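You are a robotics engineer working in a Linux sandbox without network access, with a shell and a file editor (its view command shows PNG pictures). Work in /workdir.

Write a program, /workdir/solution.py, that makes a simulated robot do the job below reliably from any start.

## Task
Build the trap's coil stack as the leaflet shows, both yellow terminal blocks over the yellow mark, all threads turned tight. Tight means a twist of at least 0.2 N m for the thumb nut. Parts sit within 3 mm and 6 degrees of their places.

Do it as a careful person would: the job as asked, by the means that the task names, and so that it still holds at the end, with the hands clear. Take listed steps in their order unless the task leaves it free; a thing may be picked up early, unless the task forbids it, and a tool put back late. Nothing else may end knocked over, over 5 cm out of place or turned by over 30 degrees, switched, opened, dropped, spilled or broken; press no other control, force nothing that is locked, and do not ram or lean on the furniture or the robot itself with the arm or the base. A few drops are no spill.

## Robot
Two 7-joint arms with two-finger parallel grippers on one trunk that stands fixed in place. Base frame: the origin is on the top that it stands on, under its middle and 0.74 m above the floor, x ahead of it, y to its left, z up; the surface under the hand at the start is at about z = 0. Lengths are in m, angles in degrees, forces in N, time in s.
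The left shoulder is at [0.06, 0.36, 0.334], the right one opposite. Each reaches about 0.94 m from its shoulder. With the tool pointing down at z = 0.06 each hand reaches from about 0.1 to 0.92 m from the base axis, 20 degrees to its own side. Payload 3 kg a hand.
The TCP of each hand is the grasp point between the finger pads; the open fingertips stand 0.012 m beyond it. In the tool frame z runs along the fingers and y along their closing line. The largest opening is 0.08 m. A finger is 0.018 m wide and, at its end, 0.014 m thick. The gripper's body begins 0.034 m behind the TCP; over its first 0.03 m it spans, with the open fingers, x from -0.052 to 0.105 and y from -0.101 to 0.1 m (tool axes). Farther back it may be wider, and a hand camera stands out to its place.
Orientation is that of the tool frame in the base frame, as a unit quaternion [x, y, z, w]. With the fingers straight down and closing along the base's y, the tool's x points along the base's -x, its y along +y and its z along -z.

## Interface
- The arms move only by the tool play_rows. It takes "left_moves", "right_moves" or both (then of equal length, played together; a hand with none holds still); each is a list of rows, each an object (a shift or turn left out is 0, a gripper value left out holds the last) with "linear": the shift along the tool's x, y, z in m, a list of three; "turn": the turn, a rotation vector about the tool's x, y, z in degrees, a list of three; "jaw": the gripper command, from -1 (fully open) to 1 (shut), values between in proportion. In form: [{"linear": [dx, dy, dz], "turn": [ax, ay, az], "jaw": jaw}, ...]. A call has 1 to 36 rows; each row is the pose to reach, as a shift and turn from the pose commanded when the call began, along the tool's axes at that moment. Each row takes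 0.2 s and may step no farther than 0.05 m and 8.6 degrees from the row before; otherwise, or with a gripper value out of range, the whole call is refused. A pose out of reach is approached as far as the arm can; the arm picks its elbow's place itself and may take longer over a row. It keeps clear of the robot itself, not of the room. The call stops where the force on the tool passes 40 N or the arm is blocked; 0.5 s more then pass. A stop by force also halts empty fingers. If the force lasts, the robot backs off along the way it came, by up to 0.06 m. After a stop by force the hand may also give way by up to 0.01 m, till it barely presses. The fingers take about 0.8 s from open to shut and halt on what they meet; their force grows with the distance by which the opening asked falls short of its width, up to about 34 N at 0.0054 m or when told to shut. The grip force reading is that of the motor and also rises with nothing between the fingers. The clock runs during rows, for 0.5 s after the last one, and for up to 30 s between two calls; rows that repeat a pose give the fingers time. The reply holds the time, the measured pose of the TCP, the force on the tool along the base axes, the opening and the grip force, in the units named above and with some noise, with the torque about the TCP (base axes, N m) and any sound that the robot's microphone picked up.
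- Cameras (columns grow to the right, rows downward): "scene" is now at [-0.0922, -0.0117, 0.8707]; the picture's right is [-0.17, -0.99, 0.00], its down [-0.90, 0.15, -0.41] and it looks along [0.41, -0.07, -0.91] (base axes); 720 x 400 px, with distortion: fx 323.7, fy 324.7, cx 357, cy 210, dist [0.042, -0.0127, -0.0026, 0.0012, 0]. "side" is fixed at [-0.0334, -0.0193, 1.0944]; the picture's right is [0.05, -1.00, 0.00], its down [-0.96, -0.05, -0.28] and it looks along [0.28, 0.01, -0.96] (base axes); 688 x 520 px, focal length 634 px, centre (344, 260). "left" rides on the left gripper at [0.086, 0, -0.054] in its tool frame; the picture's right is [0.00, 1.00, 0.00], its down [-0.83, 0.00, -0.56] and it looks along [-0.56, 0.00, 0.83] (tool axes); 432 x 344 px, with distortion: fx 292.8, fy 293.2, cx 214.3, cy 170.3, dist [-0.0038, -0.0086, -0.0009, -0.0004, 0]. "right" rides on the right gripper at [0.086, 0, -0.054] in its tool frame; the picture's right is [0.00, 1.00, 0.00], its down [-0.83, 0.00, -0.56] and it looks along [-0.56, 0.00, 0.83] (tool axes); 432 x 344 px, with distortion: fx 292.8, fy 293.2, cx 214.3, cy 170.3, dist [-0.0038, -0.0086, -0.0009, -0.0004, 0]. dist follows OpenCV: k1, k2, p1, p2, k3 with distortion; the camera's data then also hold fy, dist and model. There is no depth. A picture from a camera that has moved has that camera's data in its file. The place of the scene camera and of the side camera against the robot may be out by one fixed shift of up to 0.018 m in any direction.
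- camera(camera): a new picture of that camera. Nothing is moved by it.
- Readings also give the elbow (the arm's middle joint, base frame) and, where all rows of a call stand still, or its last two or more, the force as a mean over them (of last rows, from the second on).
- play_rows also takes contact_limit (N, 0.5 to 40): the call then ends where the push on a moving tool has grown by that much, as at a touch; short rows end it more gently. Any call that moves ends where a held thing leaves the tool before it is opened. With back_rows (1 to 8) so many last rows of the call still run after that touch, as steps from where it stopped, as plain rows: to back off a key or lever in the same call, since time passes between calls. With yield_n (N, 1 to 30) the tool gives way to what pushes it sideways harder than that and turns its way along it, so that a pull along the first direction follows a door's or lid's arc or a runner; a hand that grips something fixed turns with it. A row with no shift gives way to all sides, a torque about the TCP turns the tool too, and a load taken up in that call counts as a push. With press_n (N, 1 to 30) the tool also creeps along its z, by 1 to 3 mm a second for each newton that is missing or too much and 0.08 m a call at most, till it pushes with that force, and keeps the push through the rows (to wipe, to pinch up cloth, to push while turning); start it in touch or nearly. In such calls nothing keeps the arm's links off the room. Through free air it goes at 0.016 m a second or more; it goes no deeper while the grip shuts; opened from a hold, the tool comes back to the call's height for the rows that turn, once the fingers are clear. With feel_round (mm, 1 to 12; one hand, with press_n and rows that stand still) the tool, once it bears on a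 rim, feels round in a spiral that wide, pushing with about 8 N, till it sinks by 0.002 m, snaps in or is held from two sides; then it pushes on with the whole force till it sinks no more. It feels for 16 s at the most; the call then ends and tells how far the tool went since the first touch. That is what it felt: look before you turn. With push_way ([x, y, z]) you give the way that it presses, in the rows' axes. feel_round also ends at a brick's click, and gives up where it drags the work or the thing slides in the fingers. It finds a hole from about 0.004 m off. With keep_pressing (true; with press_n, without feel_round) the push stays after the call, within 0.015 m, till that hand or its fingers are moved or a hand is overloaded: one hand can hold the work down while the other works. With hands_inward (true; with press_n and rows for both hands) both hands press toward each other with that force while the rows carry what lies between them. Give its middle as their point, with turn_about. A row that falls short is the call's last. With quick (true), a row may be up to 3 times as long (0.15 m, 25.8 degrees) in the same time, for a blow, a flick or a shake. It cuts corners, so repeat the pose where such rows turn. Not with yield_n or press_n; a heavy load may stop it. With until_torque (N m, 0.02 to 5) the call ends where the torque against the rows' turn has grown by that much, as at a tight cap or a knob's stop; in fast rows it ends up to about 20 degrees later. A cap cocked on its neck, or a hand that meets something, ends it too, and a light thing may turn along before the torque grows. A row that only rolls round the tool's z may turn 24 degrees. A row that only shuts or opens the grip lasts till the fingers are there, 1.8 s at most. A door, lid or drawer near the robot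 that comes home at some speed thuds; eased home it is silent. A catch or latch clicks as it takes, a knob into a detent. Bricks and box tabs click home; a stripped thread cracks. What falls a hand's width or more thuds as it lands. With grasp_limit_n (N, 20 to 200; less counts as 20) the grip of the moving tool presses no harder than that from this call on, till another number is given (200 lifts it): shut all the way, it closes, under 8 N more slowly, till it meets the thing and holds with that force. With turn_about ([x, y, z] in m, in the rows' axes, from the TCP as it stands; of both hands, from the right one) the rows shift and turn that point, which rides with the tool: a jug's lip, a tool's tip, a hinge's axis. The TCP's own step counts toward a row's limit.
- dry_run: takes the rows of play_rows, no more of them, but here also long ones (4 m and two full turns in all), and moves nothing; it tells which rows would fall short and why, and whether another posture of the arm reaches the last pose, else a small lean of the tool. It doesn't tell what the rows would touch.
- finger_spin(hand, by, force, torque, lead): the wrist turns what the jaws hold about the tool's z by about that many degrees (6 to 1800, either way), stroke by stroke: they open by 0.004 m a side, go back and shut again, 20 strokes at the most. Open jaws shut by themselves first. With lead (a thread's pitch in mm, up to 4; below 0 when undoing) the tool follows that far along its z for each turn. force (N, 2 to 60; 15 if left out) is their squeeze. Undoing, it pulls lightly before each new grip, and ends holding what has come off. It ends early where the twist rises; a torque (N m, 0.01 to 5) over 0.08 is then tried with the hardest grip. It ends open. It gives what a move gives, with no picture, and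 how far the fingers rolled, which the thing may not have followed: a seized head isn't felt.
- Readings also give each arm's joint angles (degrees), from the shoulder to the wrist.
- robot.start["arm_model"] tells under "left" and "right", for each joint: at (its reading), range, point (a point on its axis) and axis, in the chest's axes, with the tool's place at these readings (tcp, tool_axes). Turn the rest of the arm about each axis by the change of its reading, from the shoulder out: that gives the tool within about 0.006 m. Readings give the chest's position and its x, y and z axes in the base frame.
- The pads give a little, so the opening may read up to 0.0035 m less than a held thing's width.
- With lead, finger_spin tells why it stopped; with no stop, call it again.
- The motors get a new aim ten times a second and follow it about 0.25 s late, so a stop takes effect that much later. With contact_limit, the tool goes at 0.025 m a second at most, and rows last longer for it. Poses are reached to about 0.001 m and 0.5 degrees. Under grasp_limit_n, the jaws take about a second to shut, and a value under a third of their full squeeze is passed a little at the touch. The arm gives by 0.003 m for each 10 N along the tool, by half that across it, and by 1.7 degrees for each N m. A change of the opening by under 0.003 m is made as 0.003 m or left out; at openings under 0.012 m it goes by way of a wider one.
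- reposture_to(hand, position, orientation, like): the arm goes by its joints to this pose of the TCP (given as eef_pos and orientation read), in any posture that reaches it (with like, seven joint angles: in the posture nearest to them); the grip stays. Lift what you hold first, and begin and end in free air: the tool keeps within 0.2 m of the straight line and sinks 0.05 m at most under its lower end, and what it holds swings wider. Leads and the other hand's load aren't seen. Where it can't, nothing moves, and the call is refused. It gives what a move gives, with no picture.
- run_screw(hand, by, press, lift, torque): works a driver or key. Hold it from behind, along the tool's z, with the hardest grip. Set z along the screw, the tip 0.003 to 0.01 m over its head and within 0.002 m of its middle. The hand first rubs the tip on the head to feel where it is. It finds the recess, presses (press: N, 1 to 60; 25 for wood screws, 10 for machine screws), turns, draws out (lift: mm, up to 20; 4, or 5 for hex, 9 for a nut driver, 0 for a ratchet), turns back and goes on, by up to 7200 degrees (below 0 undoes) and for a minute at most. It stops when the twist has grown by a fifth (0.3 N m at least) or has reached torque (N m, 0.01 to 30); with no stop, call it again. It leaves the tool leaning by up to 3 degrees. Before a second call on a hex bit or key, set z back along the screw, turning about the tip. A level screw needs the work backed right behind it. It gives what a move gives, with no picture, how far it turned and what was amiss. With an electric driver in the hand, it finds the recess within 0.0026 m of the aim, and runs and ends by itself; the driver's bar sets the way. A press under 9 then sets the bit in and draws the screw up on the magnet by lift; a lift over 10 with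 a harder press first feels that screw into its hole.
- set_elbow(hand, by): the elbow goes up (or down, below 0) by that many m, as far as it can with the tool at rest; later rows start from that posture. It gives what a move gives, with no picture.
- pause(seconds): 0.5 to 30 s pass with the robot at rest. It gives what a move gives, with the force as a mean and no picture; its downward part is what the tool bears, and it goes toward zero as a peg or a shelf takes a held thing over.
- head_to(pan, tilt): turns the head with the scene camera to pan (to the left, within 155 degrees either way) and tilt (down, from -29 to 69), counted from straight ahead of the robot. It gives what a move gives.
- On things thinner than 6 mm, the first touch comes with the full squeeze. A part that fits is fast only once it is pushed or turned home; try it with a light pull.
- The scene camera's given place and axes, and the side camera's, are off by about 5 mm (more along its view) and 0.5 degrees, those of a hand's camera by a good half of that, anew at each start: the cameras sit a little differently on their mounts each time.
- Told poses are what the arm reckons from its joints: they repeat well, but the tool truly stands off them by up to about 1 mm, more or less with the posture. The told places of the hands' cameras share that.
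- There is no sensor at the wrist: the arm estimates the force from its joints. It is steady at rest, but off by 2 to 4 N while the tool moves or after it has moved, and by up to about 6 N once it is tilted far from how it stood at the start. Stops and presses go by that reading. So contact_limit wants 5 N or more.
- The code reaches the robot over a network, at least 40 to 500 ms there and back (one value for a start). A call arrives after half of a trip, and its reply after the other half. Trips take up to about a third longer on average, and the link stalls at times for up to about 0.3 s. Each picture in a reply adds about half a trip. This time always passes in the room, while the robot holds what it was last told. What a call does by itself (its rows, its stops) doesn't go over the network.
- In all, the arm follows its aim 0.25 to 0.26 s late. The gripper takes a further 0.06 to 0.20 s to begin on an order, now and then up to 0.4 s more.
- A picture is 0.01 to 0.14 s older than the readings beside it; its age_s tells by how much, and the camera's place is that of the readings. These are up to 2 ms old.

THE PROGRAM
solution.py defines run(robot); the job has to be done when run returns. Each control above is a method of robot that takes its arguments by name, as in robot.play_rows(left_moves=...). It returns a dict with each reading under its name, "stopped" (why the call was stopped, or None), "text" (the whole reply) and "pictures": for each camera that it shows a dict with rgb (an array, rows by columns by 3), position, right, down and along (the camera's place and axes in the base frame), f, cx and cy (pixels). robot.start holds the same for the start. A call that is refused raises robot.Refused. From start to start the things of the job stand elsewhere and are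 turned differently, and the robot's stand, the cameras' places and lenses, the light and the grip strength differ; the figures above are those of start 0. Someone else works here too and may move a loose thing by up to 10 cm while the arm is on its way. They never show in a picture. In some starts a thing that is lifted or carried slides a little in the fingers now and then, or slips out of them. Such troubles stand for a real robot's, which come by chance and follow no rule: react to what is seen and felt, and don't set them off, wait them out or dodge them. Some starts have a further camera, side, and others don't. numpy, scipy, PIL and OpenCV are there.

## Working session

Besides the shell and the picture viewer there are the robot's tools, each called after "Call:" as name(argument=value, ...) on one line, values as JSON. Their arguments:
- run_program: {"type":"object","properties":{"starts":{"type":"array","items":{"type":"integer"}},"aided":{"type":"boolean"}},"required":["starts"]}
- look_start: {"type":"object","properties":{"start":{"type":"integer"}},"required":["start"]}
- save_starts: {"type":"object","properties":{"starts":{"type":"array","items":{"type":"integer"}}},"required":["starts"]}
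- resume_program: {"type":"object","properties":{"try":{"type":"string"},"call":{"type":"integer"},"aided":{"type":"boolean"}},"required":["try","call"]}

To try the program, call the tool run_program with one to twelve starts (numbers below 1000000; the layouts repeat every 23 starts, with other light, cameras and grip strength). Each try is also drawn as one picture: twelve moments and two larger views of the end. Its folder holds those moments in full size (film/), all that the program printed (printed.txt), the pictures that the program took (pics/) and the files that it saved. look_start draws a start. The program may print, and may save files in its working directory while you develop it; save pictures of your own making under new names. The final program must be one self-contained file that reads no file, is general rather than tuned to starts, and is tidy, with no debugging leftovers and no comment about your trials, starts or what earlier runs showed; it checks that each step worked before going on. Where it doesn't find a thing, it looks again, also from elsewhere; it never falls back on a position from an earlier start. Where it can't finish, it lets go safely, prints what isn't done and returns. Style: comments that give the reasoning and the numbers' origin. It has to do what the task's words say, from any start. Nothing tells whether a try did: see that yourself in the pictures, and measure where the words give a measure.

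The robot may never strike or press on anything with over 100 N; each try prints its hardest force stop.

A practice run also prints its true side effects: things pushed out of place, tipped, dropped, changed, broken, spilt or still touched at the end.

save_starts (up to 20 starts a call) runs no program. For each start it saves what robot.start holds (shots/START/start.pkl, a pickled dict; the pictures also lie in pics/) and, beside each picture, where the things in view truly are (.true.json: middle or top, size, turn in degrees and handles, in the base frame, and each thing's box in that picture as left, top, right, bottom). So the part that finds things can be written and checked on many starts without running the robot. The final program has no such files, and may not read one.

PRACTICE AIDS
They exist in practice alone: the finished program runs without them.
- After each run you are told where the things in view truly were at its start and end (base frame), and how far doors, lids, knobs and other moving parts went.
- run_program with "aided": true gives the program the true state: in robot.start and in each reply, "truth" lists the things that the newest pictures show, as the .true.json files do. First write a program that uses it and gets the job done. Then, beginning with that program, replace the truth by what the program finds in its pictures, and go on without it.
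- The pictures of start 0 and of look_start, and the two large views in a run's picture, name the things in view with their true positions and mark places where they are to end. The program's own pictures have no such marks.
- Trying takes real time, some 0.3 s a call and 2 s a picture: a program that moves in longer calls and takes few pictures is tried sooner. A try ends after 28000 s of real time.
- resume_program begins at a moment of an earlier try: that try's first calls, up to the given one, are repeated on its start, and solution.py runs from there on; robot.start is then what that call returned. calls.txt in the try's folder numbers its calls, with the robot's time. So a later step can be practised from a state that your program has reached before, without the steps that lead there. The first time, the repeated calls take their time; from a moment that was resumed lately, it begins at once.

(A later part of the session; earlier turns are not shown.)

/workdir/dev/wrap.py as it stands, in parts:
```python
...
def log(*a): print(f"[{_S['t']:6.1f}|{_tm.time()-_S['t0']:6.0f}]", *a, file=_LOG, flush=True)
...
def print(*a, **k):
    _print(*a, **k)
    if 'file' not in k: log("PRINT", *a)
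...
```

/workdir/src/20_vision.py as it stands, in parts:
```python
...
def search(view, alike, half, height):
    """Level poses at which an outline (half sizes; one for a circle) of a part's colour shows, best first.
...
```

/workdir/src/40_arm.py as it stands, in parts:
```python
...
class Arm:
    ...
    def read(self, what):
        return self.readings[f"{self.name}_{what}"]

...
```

View /tmp/a.png

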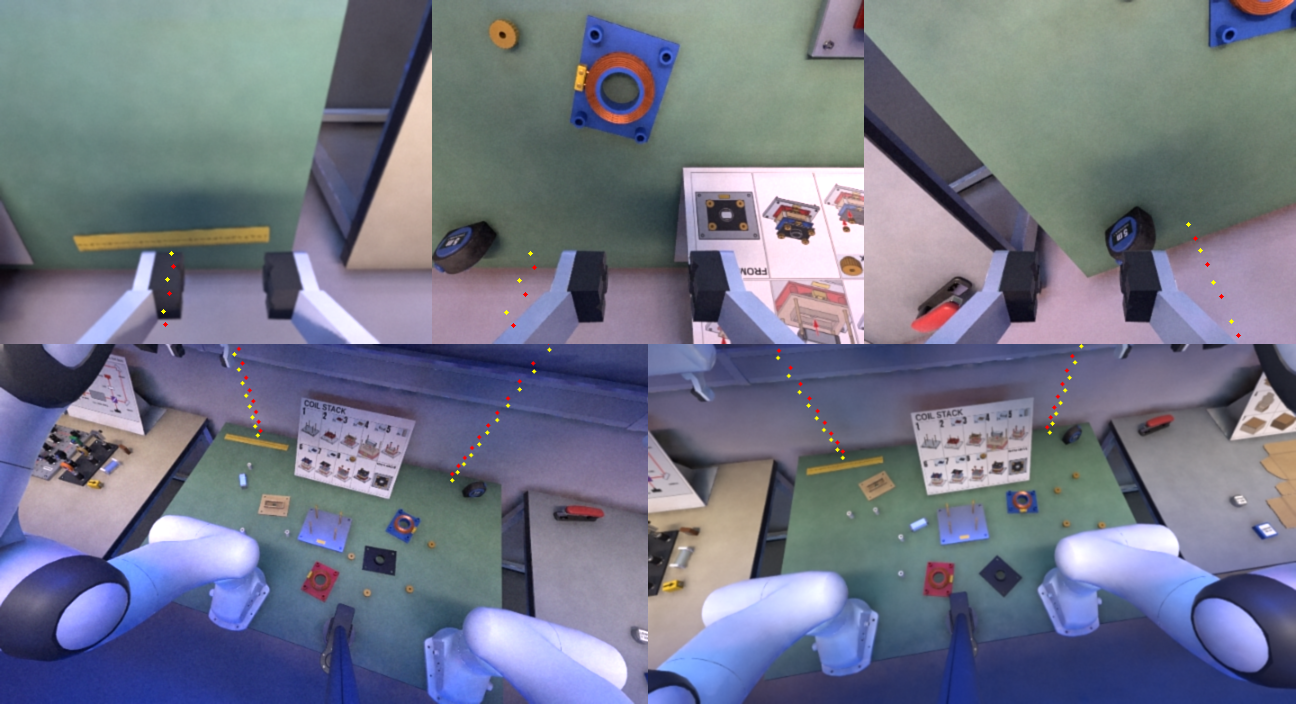

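```bash
cd /workdir && sed -n 345,382p runs/019_start116/log.txt | cut -c1-200; grep -n "40 N\|passed\|over 40" runs/019*/log.txt | cut -c1-250; echo; sed -n 30,50p runs/019_start134/log.txt | cut -c1-200; echo; sed -n 195,250p runs/019_start117/log.txt | cut -c1-200 | grep -v "camera\|REFUSED\|route"
```

```text
[ 716.6|  1069] #241 camera right
[ 716.6|  1069]   note (0.1s) nut 382.8,-379.1,0 m0.72
[ 718.0|  1070] #242 play_r r  p=[ 383.2 -379.3   51. ] F=[-0.6, 1.0, 0.9] gap=40.0/0.1   
[ 720.8|  1072] #243 play_r r {'contact_limit': 7} p=[ 382.8 -378.7   16.2] F=[-1.0, 1.9, 0.2] gap=40.0/0.1   
[ 721.8|  1073] #244 play_r r {'grasp_limit_n': 200} p=[ 382.8 -378.7   16.1] F=[-1.0, 2.0, 0.2] gap=23.5/34.2   
[ 723.0|  1075] #245 play_r r  p=[ 382.3 -378.8   86.1] F=[1.4, 0.8, -2.0] gap=23.5/34.2   
[ 723.0|  1075]   choose_entry (0.2s) cost 2.30 turn -150 drop 0.0
[ 726.4|  1080] #246 repost r  p=[385.7  96.  143.5] F=[-2.0, 1.4, -0.3] gap=23.5/34.4 dq=1.1 q=[ 32.  20.  23. 125. -12.  38.  17.]  
[ 726.4|  1081] #247 camera right
[ 726.4|  1081]   grip thumb nut [-0.11 -0.68 -1.79 -0.01  0.22  0.  ] share~0.81
[ 726.4|  1081]   refine check_base [ 0.38  1.53 -0.19  0.   -0.   -0.11] share 0.61
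[ 728.2|  1084] #248 play_r r  p=[386.7  97.  127.8] F=[-0.9, 1.4, 0.3] gap=23.5/33.7   
[ 729.7|  1086] #249 play_r r {'contact_limit': 7} p=[386.3  96.9 118.2] F=[-0.5, 1.8, 0.9] gap=23.5/33.7   row 4: TOUCH
[ 730.8|  1087] #250 play_r r {'contact_limit': 7} p=[386.3  96.9 118.2] F=[-0.5, 2.0, 1.0] gap=23.5/33.5   row 1: TOUCH
[ 734.8|  1093] #251 play_r r {'press_n': 8, 'feel_round': 4, 'push_way': [0.0018428408531033984, 0.0007755122028244235, 0.9999980012572094]} p=[386.2  96.9 118.2] F=[0.2, 2.0, 1.0] gap=23.5/34.2   ro
[ 734.8|  1093] PRINT The thumb nut did not go on; aiming anew.
[ 735.8|  1094] #252 play_r r  p=[386.   96.2 120.1] F=[0.2, 2.1, -0.3] gap=23.5/34.2   row 1: the force on the tool passed its limit at 40 N (the readings are from after the stop)
[ 735.8|  1095] #253 camera right
[ 735.8|  1095]   grip thumb nut [-0.06 -0.02  2.16  0.03  0.06 -0.  ] share~0.82
[ 735.8|  1095]   refine check_base [ 0.  0.  0. -0.  0.  0.] share 0.00
[ 736.9|  1096] #254 play_r r  p=[384.6  96.9 129.2] F=[0.7, 2.4, -0.8] gap=23.5/34.3   
[ 738.3|  1098] #255 play_r r {'contact_limit': 7} p=[385.   96.6 122.9] F=[1.4, 1.0, 1.3] gap=23.5/33.9   row 4: TOUCH
[ 739.4|  1100] #256 play_r r {'contact_limit': 7} p=[385.7  96.  120.4] F=[1.4, 1.1, 0.6] gap=23.5/34.1   row 2: TOUCH
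[ 745.8|  1108] #257 play_r r {'press_n': 8, 'feel_round': 4, 'push_way': [0.003688527459426698, 0.0015482213956595793, 0.9999919988558363]} p=[386.1  95.6 120.4] F=[0.9, 2.9, 1.1] gap=23.5/33.8   row
[ 745.8|  1108] PRINT The thumb nut did not go on; aiming anew.
[ 746.6|  1110] #258 play_r r  p=[385.4  95.  144.2] F=[-0.5, 0.8, -1.7] gap=23.5/33.2   
[ 746.6|  1110] #259 camera right
[ 746.6|  1110]   grip thumb nut [-0.09 -0.11  0.    0.02  0.12 -0.  ] share~0.69
[ 746.6|  1110]   refine check_base [ 0.05  1.71  0.29 -0.   -0.    0.06] share 0.74
[ 747.9|  1112] #260 play_r r  p=[386.7  97.5 129.5] F=[-0.3, 2.4, -0.3] gap=23.5/33.9   
[ 749.2|  1114] #261 play_r r {'contact_limit': 7} p=[386.3  97.1 123.4] F=[0.4, 2.1, 1.6] gap=23.5/33.9   row 4: TOUCH
[ 750.3|  1115] #262 play_r r {'contact_limit': 7} p=[386.2  96.6 122.6] F=[0.9, 0.6, 1.4] gap=23.5/34.0   row 2: TOUCH
[ 756.0|  1123] #263 play_r r {'press_n': 8, 'feel_round': 4, 'push_way': [0.004462633693984546, -0.00029604203796939157, 0.9999899985797982]} p=[385.9  96.3 120.3] F=[0.9, 0.6, 1.5] gap=23.5/33.5   r
[ 756.8|  1125] #264 play_r r {'contact_limit': 7} p=[385.9  96.3 120.3] F=[-0.3, -0.9, 6.2] gap=23.5/33.8   
[ 820.0|  1195] #265 finger r {'by': 1800, 'force': 15, 'torque': 0.3, 'lead': 1.0} p=[386.   97.1 117. ] F=[-0.9, 0.6, 0.2] gap=37.7/0.1  1020.0 
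[ 821.4|  1197] #266 play_r r  p=[386.   97.1 117. ] F=[-0.9, 0.6, 0.2] gap=40.7/0.0   
[ 822.2|  1198] #267 play_r r  p=[386.   97.1 116. ] F=[-1.0, 0.5, 0.5] gap=40.7/0.1   
[ 883.1|  1307] #268 finger r {'by': 1800, 'force': 15, 'torque': 0.3, 'lead': 1.0} p=[386.4  96.7 113.1] F=[-0.1, 1.2, 1.7] gap=37.7/0.0  900.0 
runs/019_start116/log.txt:361:[ 735.8|  1094] #252 play_r r  p=[386.   96.2 120.1] F=[0.2, 2.1, -0.3] gap=23.5/34.2   row 1: the force on the tool passed its limit at 40 N (the readings are from after the stop)

[  57.9|    91]   choose_entry (0.0s) cost 2.26 turn 0 drop 0.0
[  57.9|    91]   route (0.1s) 3 postures
[  59.6|    94] #24 repost r  p=[206.   76.8 158.1] F=[-2.4, 0.6, -4.8] gap=73.9/31.2 dq=0.3 q=[ 39.   6.  34. 140. -15.  42.  37.]  
[  61.0|    96] #25 repost r  p=[300.6  -0.8 147. ] F=[0.4, 0.2, -5.0] gap=73.9/31.2 dq=4.0 q=[ 34.   1.  22. 150.  -0.  29.  57.]  
[  61.0|    97] #26 camera right
[  61.0|    98]   grip red coil [-0.53 -0.03  1.13  0.2  -0.14 -0.21] share~0.76
[  61.0|    98]   refine check_base [ 0.03  0.14 -0.21 -0.   -0.    0.06] share 0.97
[  62.4|    99] #27 play_r r  p=[299.4  -0.5 132.1] F=[0.4, 2.8, -3.2] gap=73.7/30.5   
[  63.8|   101] #28 play_r r {'contact_limit': 7} p=[299.9  -0.5 120.2] F=[-0.7, -0.6, -2.5] gap=73.7/30.7   
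[  69.4|   110] #29 play_r r {'contact_limit': 12} p=[300.   -0.1  39.4] F=[-0.9, -1.1, -0.8] gap=73.7/31.0   row 25: TOUCH
[  70.6|   112] #30 play_r r {'contact_limit': 12} p=[300.1  -0.2  39.3] F=[-0.6, -1.3, -0.6] gap=73.7/30.5   row 3: TOUCH
[  70.6|   112] PRINT The red coil did not go on; aiming anew.
[  72.4|   115] #31 play_r r  p=[298.8  -1.  147.2] F=[-1.7, 0.7, -2.6] gap=73.7/30.5   
[  72.4|   116] #32 camera right
[  72.4|   122]   grip red coil [-0.07 -0.12  5.78 -0.07 -1.54 -0.16] share~0.75
[  72.4|   122]   refine check_base [-0.07  0.37 -0.26  0.   -0.    0.06] share 0.86
[  78.7|   128] #33 play_r r  p=[298.7  -1.  138.3] F=[-2.4, 0.7, -1.3] gap=73.9/30.6   
[  80.1|   131] #34 play_r r {'contact_limit': 7} p=[299.6  -0.7 126.6] F=[1.2, 0.6, -1.2] gap=73.7/30.2   
[  86.3|   139] #35 play_r r {'contact_limit': 12} p=[300.2  -0.3  43.3] F=[-2.4, -1.9, 4.1] gap=73.7/30.1   row 27: TOUCH
[  87.5|   141] #36 play_r r {'contact_limit': 12} p=[300.2  -0.3  43.1] F=[-1.5, -0.3, -1.7] gap=73.7/30.2   row 2: TOUCH
[  88.6|   142] #37 play_r r  p=[300.2  -0.2  43.1] F=[-1.6, 0.0, 1.4] gap=80.1/0.1   

[ 259.1|   355]   note (1.0s) 
[ 264.5|   359] #138 repost r  p=[484.3 390.5 276.1] F=[-1.1, 0.3, -0.2] gap=29.6/0.0 dq=4.6 q=[  61.   59.    5.   42.  -20.   59. -140.]  
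[ 264.5|   361]   note (0.7s) 
[ 267.1|   363] #140 repost r  p=[590.  190.1 267.4] F=[-0.5, 0.9, 0.3] gap=29.6/0.1 dq=2.5 q=[  41.   46.    9.   59.   -7.   75. -161.]  
[ 267.1|   367]   note (2.5s) blue 459.7,-138.0,-16 m0.70; nut 405.6,-250.0,-0 m0.59; nut 155.7,-61.3,-0 m0.45; nut 269.6,24.0,-0 m0.34
[ 271.2|   370] #142 repost r  p=[378.9 189.7 267.8] F=[0.4, -0.3, -2.0] gap=29.6/0.2 dq=2.0 q=[  44.   19.   17.  103.   -7.   58. -146.]  
[ 271.2|   373]   note (1.5s) clamp 290.0,-78.7,96 m0.71; nut 213.1,-197.5,-0 m0.49; nut 269.2,24.4,0 m0.46
[ 275.6|   377] #144 repost r  p=[179.9 147.9 267.3] F=[-1.4, 0.3, -0.1] gap=29.6/0.1 dq=0.7 q=[-11.  21.  91. 127. -26.  56. -84.]  
[ 275.6|   379]   note (0.8s) nut 155.2,-60.6,0 m0.57
[ 278.9|   381] #146 repost r  p=[190.1 -15.  198.9] F=[-0.7, 2.9, -0.9] gap=29.6/0.1 dq=0.9 q=[ 19.  -6.  54. 142.  -3.  68. -31.]  
[ 281.0|   384] #147 repost r  p=[134.6 -91.6 276.2] F=[-0.8, -0.4, -1.8] gap=29.6/0.0 dq=0.5 q=[ 48. -33.  16. 156.  21.  80.  22.]  
[ 281.0|   386]   note (0.9s) nut 267.2,24.7,-0 m0.56; nut 210.9,-196.6,-0 m0.56; nut 153.8,-59.9,-0 m0.42; nut 394.9,-245.3,0 m0.25
[ 283.9|   388] #149 repost r  p=[ 350.7 -110.4  276.8] F=[-1.8, 0.1, -0.6] gap=29.6/0.1 dq=3.3 q=[ 26. -12.   8. 139.  16.  75.  26.]  
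[ 283.9|   391]   note (1.7s) blue 458.2,-136.5,-16 m0.78; clamp 287.8,-78.0,96 m0.76; nut 403.8,-248.4,0 m0.68; nut 267.6,25.2,0 m0.49; nut 211.3,-196.9,-0 m0.41
[ 287.0|   394] #151 repost r  p=[ 439.3 -109.9  266.9] F=[-2.1, 1.2, 0.6] gap=29.6/0.1 dq=2.0 q=[ 21. -11.  13. 141.   3.  50.  31.]  
[ 287.0|   396]   note (0.8s) blue 457.7,-137.7,-16 m0.80; nut 403.6,-249.9,0 m0.68
[ 289.8|   398] #153 repost r  p=[ 451.9 -328.9  267.1] F=[1.4, 1.3, -0.4] gap=29.6/0.1 dq=0.5 q=[  7. -22.  -3. 152.  -1.  50.  36.]  
[ 289.8|   400]   note (1.0s) 
[ 292.9|   402] #155 repost r  p=[ 350.7 -370.7  277.1] F=[0.0, 0.0, 0.9] gap=29.6/0.0 dq=0.3 q=[  5. -26.  -6. 151.  -3.  80.   1.]  
[ 292.9|   405]   note (1.9s) blue 456.9,-136.1,-16 m0.79; nut 402.4,-248.7,0 m0.62; nut 209.6,-196.0,-0 m0.46
[ 296.4|   408] #157 repost r  p=[ 294.4 -360.2  628.9] F=[-0.5, 1.4, -1.8] gap=29.6/0.1 dq=0.1 q=[  0. -47.   0. 114.   0. 113.   0.]  
[ 299.4|   411] #158 repost l  p=[411.5 -96.8 231.6] F=[-0.1, 1.9, 2.1] gap=30.2/0.1 dq=0.2 q=[ 41.  24.  16.  98. -12.  81. -41.]  
[ 301.4|   413] #159 repost l  p=[ 253.7 -218.2  310.8] F=[1.2, 0.8, 1.7] gap=30.2/0.1 dq=0.8 q=[ 27.  17.  51. 107. -23.  63. -60.]  
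[ 303.6|   415] #160 repost l  p=[ 464.8 -288.4  224.5] F=[2.6, -1.4, 1.3] gap=30.2/0.1 dq=0.2 q=[ 37.  48.  31.  69. -21.  64. -90.]  
[ 305.0|   417] #161 repost l  p=[ 455.1 -277.5  255.3] F=[1.2, 0.9, 1.2] gap=30.2/0.0 dq=0.3 q=[ 45.  40.  18.  73.  -9.  65. -85.]  
[ 305.0|   417] PRINT Looking from elsewhere: no way was found for the left arm.
[ 307.5|   419] #162 repost l  p=[549.1 110.8 219.5] F=[0.3, -0.3, 1.1] gap=30.2/0.0 dq=0.2 q=[ 21.  21.  11. 105. -15.  79. -61.]  
[ 309.2|   421] #163 repost l  p=[625.7 330.3 451.5] F=[1.2, 1.8, -1.5] gap=30.2/0.0 dq=1.1 q=[ 16.  -8. -16. 115.  12.  59. -58.]  
[ 311.4|   423] #164 repost l  p=[435.2 670.5 267.7] F=[1.8, 2.0, -0.1] gap=30.2/0.2 dq=2.5 q=[-23.  -6. -16. 135.  -2.  50. -38.]  
[ 311.4|   425]   note (1.0s) sleeve(s90 z-0) 652.6,356.7,-0 m0.23
[ 311.4|   425] PRINT Trying again: neither arm can reach the spacer sleeve.
[ 314.2|   427] #166 repost l  p=[619.5 389.9 186.8] F=[0.9, -0.1, 2.0] gap=30.2/0.0 dq=0.5 q=[ -8.  13.   5. 125.  -2.  42. -62.]  
[ 314.2|   429]   note (0.7s) 
[ 317.8|   432] #168 repost l  p=[294.1 359.8 629.3] F=[1.5, 0.4, -0.2] gap=30.2/0.0 dq=0.2 q=[  0. -47.   0. 114.   0. 113.   0.]  
```

```bash
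cd /workdir && grep -n "note\|PRINT\|choose_pick" runs/019_start117/log.txt | sed -n 1,75p | cut -c1-330; python - <<'E'
import re,glob,numpy as np
zs=[]
for f in glob.glob('/workdir/runs/01[6-9]*/log.txt'):
    L=open(f).read().split('\n')
    for i,l in enumerate(L):
        m=re.search(r'grip thumb nut \[([^\]]*)\]',l)
        if m:
            g=np.array(m[1].split(),float); z=None
            for k in L[i+1:i+12]:
                if 'finger' in k or 'PRINT' in k: break
                mm=re.search(r'p=\[([^\]]*)\]',k)
                if mm: z=float(mm[1].split()[2])
            if z and 'finger' in k: zs.append((g[2],z))
zs=np.array(zs); print(len(zs),np.percentile(zs[:,0],[0,2,10,50,90,98,100]),np.percentile(zs[:,1],[0,2,10,50,90,98,100])); print(zs[np.abs(zs[:,0])>1.5].tolist())
E
```

```text
21:[  39.4|    71]   note (14.2s) cradle 395.8,381.7,101 m0.79; red 148.7,107.3,169 m0.64; blue 455.9,-136.2,-16 m0.64; clamp 287.1,-76.8,96 m0.52; cell 463.3,549.5,30 m0.53; sleeve 542.9,552.9,-0 m0.51; sleeve 286.1,281.8,-0 m0.44; nut 210.5,-193.7,0 m0.38; nut 401.5,-247.5,-0 m0.36; nut 268.2,25.7,-0 m0.30; nut 156.1,-58.8,-0 
22:[  39.4|    72]   choose_pick (0.8s) right red coil at [148.67 107.29] tilt 0 cost 1.26
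25:[  47.1|    81]   note (2.3s) red 148.7,107.5,170 m0.65; sleeve(s90 z0) 283.9,280.8,64 m0.25
45:[  72.2|   116]   choose_pick (0.3s) left cell cradle at [395.77 381.72] tilt 0 cost 2.44
51:[  81.7|   128]   note (1.3s) cradle 396.4,384.2,101 m0.60; sleeve 284.9,281.3,-0 m0.50
71:[ 104.8|   158]   choose_pick (0.1s) left glass cell at [463.32 549.5 ] tilt 0 cost 1.38
75:[ 108.7|   163]   note (1.1s) cell 466.9,555.7,30 m0.74
80:[ 117.4|   172] PRINT Trying again: the glass cell slipped out of the fingers.
84:[ 120.7|   183]   note (6.6s) cell(s4 z4) 472.2,550.6,16 m0.50; sleeve 547.2,559.2,-0 m0.62
85:[ 120.7|   183]   choose_pick (0.2s) left glass cell at [471.69 550.08] tilt 0 cost 1.25
89:[ 128.0|   196]   note (6.8s) cell 477.0,550.7,17 m0.81; sleeve 548.0,559.5,-0 m0.70
111:[ 153.4|   230]   choose_pick (1.6s) left spacer sleeve at [547.98 559.49] tilt 0 cost 0.55
115:[ 158.4|   236]   note (1.5s) sleeve 547.4,559.2,0 m0.71
133:[ 177.3|   259]   choose_pick (1.2s) right spacer sleeve at [284.88 281.33] tilt 0 cost 2.21
139:[ 188.8|   269]   note (0.2s) sleeve 286.4,283.4,-0 m0.61
160:[ 211.9|   299]   note (3.8s) blue 456.0,-136.3,-16 m0.61; clamp 287.2,-76.8,96 m0.52; nut 401.7,-247.5,0 m0.39; nut 210.6,-193.8,-0 m0.37; nut 155.5,-58.7,-0 m0.30; nut 269.1,25.4,0 m0.25
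166:[ 220.6|   309]   note (1.5s) sleeve 243.0,448.9,0 m0.47
167:[ 220.6|   312]   choose_pick (3.6s) right spacer sleeve at [243.01 448.9 ] tilt -27 cost 3.81
170:[ 226.1|   317]   note (0.3s) sleeve 242.9,450.4,0 m0.62
191:[ 250.9|   346]   note (2.1s) blue 455.8,-136.3,-16 m0.63; clamp 287.1,-76.7,96 m0.52; nut 210.5,-194.1,0 m0.38; nut 401.7,-247.5,0 m0.37; nut 155.9,-58.9,-0 m0.27; nut 269.3,25.6,-0 m0.25
196:[ 259.1|   355]   note (1.0s) 
199:[ 264.5|   361]   note (0.7s) 
202:[ 267.1|   367]   note (2.5s) blue 459.7,-138.0,-16 m0.70; nut 405.6,-250.0,-0 m0.59; nut 155.7,-61.3,-0 m0.45; nut 269.6,24.0,-0 m0.34
205:[ 271.2|   373]   note (1.5s) clamp 290.0,-78.7,96 m0.71; nut 213.1,-197.5,-0 m0.49; nut 269.2,24.4,0 m0.46
208:[ 275.6|   379]   note (0.8s) nut 155.2,-60.6,0 m0.57
212:[ 281.0|   386]   note (0.9s) nut 267.2,24.7,-0 m0.56; nut 210.9,-196.6,-0 m0.56; nut 153.8,-59.9,-0 m0.42; nut 394.9,-245.3,0 m0.25
215:[ 283.9|   391]   note (1.7s) blue 458.2,-136.5,-16 m0.78; clamp 287.8,-78.0,96 m0.76; nut 403.8,-248.4,0 m0.68; nut 267.6,25.2,0 m0.49; nut 211.3,-196.9,-0 m0.41
218:[ 287.0|   396]   note (0.8s) blue 457.7,-137.7,-16 m0.80; nut 403.6,-249.9,0 m0.68
221:[ 289.8|   400]   note (1.0s) 
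224:[ 292.9|   405]   note (1.9s) blue 456.9,-136.1,-16 m0.79; nut 402.4,-248.7,0 m0.62; nut 209.6,-196.0,-0 m0.46
238:[ 305.0|   417] PRINT Looking from elsewhere: no way was found for the left arm.
244:[ 311.4|   425]   note (1.0s) sleeve(s90 z-0) 652.6,356.7,-0 m0.23
245:[ 311.4|   425] PRINT Trying again: neither arm can reach the spacer sleeve.
248:[ 314.2|   429]   note (0.7s) 
251:[ 317.8|   436]   note (2.5s) blue 456.0,-136.3,-16 m0.62; clamp 287.2,-76.6,96 m0.52; nut 210.7,-193.6,0 m0.39; nut 401.3,-247.6,0 m0.36; nut 156.2,-59.1,0 m0.30; nut 269.4,25.5,0 m0.29
257:[ 326.6|   445]   note (1.4s) 
260:[ 331.3|   450]   note (0.3s) 
263:[ 333.8|   456]   note (2.6s) blue 459.5,-138.4,-16 m0.69; nut 405.6,-250.3,-0 m0.61; nut 155.1,-61.7,-0 m0.44; nut 269.2,23.8,0 m0.37
266:[ 338.2|   462]   note (1.1s) clamp 289.9,-78.7,96 m0.71; nut 212.6,-197.9,-0 m0.47; nut 269.1,24.4,-0 m0.45
269:[ 342.7|   467]   note (0.7s) nut 155.1,-60.8,-0 m0.53
273:[ 348.3|   475]   note (2.7s) nut 267.4,24.9,-0 m0.58; nut 211.3,-196.3,0 m0.57; nut 154.0,-59.8,-0 m0.41
276:[ 351.8|   479]   note (1.0s) blue 458.0,-136.7,-16 m0.77; clamp 287.6,-78.2,96 m0.77; nut 403.8,-248.7,-0 m0.68; nut 267.7,24.8,0 m0.42; nut 211.2,-196.9,-0 m0.41
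279:[ 354.9|   484]   note (2.1s) blue 457.9,-137.8,-16 m0.79; nut 403.9,-250.0,0 m0.65
282:[ 358.1|   489]   note (1.1s) 
285:[ 361.7|   494]   note (2.1s) nut 402.9,-248.3,-0 m0.60
299:[ 372.9|   504] PRINT Looking from elsewhere: no way was found for the left arm.
303:[ 377.3|   511]   note (1.3s) sleeve 87.1,568.7,-0 m0.46
304:[ 377.3|   515]   choose_pick (4.0s) left spacer sleeve at [ 87.13 568.71] tilt 30 cost 4.17
310:[ 387.6|   523]   note (0.4s) sleeve 87.9,569.0,0 m0.46
331:[ 411.0|   549]   choose_pick (0.3s) left blue coil at [ 457.93 -137.75] tilt 0 cost 0.55
335:[ 415.0|   554]   note (0.8s) blue 459.0,-137.2,-17 m0.49; nut 403.6,-249.8,-0 m0.50
353:[ 435.0|   586]   choose_pick (1.9s) left clamp plate at [287.64 -78.24] tilt 0 cost 0.82
357:[ 440.4|   591]   note (0.5s) clamp 289.1,-77.0,96 m0.47; nut 268.8,27.2,0 m0.56; nut 153.3,-58.0,-0 m0.48
377:[ 457.9|   624]   choose_pick (2.7s) left thumb nut at [ 403.62 -249.77] tilt 0 cost 1.16
381:[ 465.1|   630]   note (0.1s) nut 404.0,-248.3,0 m0.49
406:[ 641.7|   918]   choose_pick (1.9s) right thumb nut at [268.83  27.2 ] tilt 0 cost 2.17
412:[ 654.1|   931]   note (0.1s) nut 268.8,25.1,-0 m0.79
439:[ 837.1|  1177]   choose_pick (2.7s) left thumb nut at [ 211.16 -196.92] tilt 0 cost 2.12
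445:[ 848.6|  1188]   note (0.2s) nut 211.6,-196.0,0 m0.61
472:[1033.8|  1496]   choose_pick (1.3s) left thumb nut at [153.35 -58.01] tilt 0 cost 1.55
477:[1038.5|  1502]   note (0.2s) nut 155.1,-58.2,0 m0.74
506:[1228.2|  1810] PRINT The stack is built and its four nuts are tight.
507:[1228.2|  1810] PRINT end t=1228 real=1810
40 [-1.99   -1.951  -1.495  -0.83    0.202   0.4484  0.62  ] [117.5   117.5   117.5   117.95  118.6   119.598 120.3  ]
[[-1.64, 117.8], [-1.63, 117.6], [-1.99, 118.1], [-1.94, 117.9]]
```

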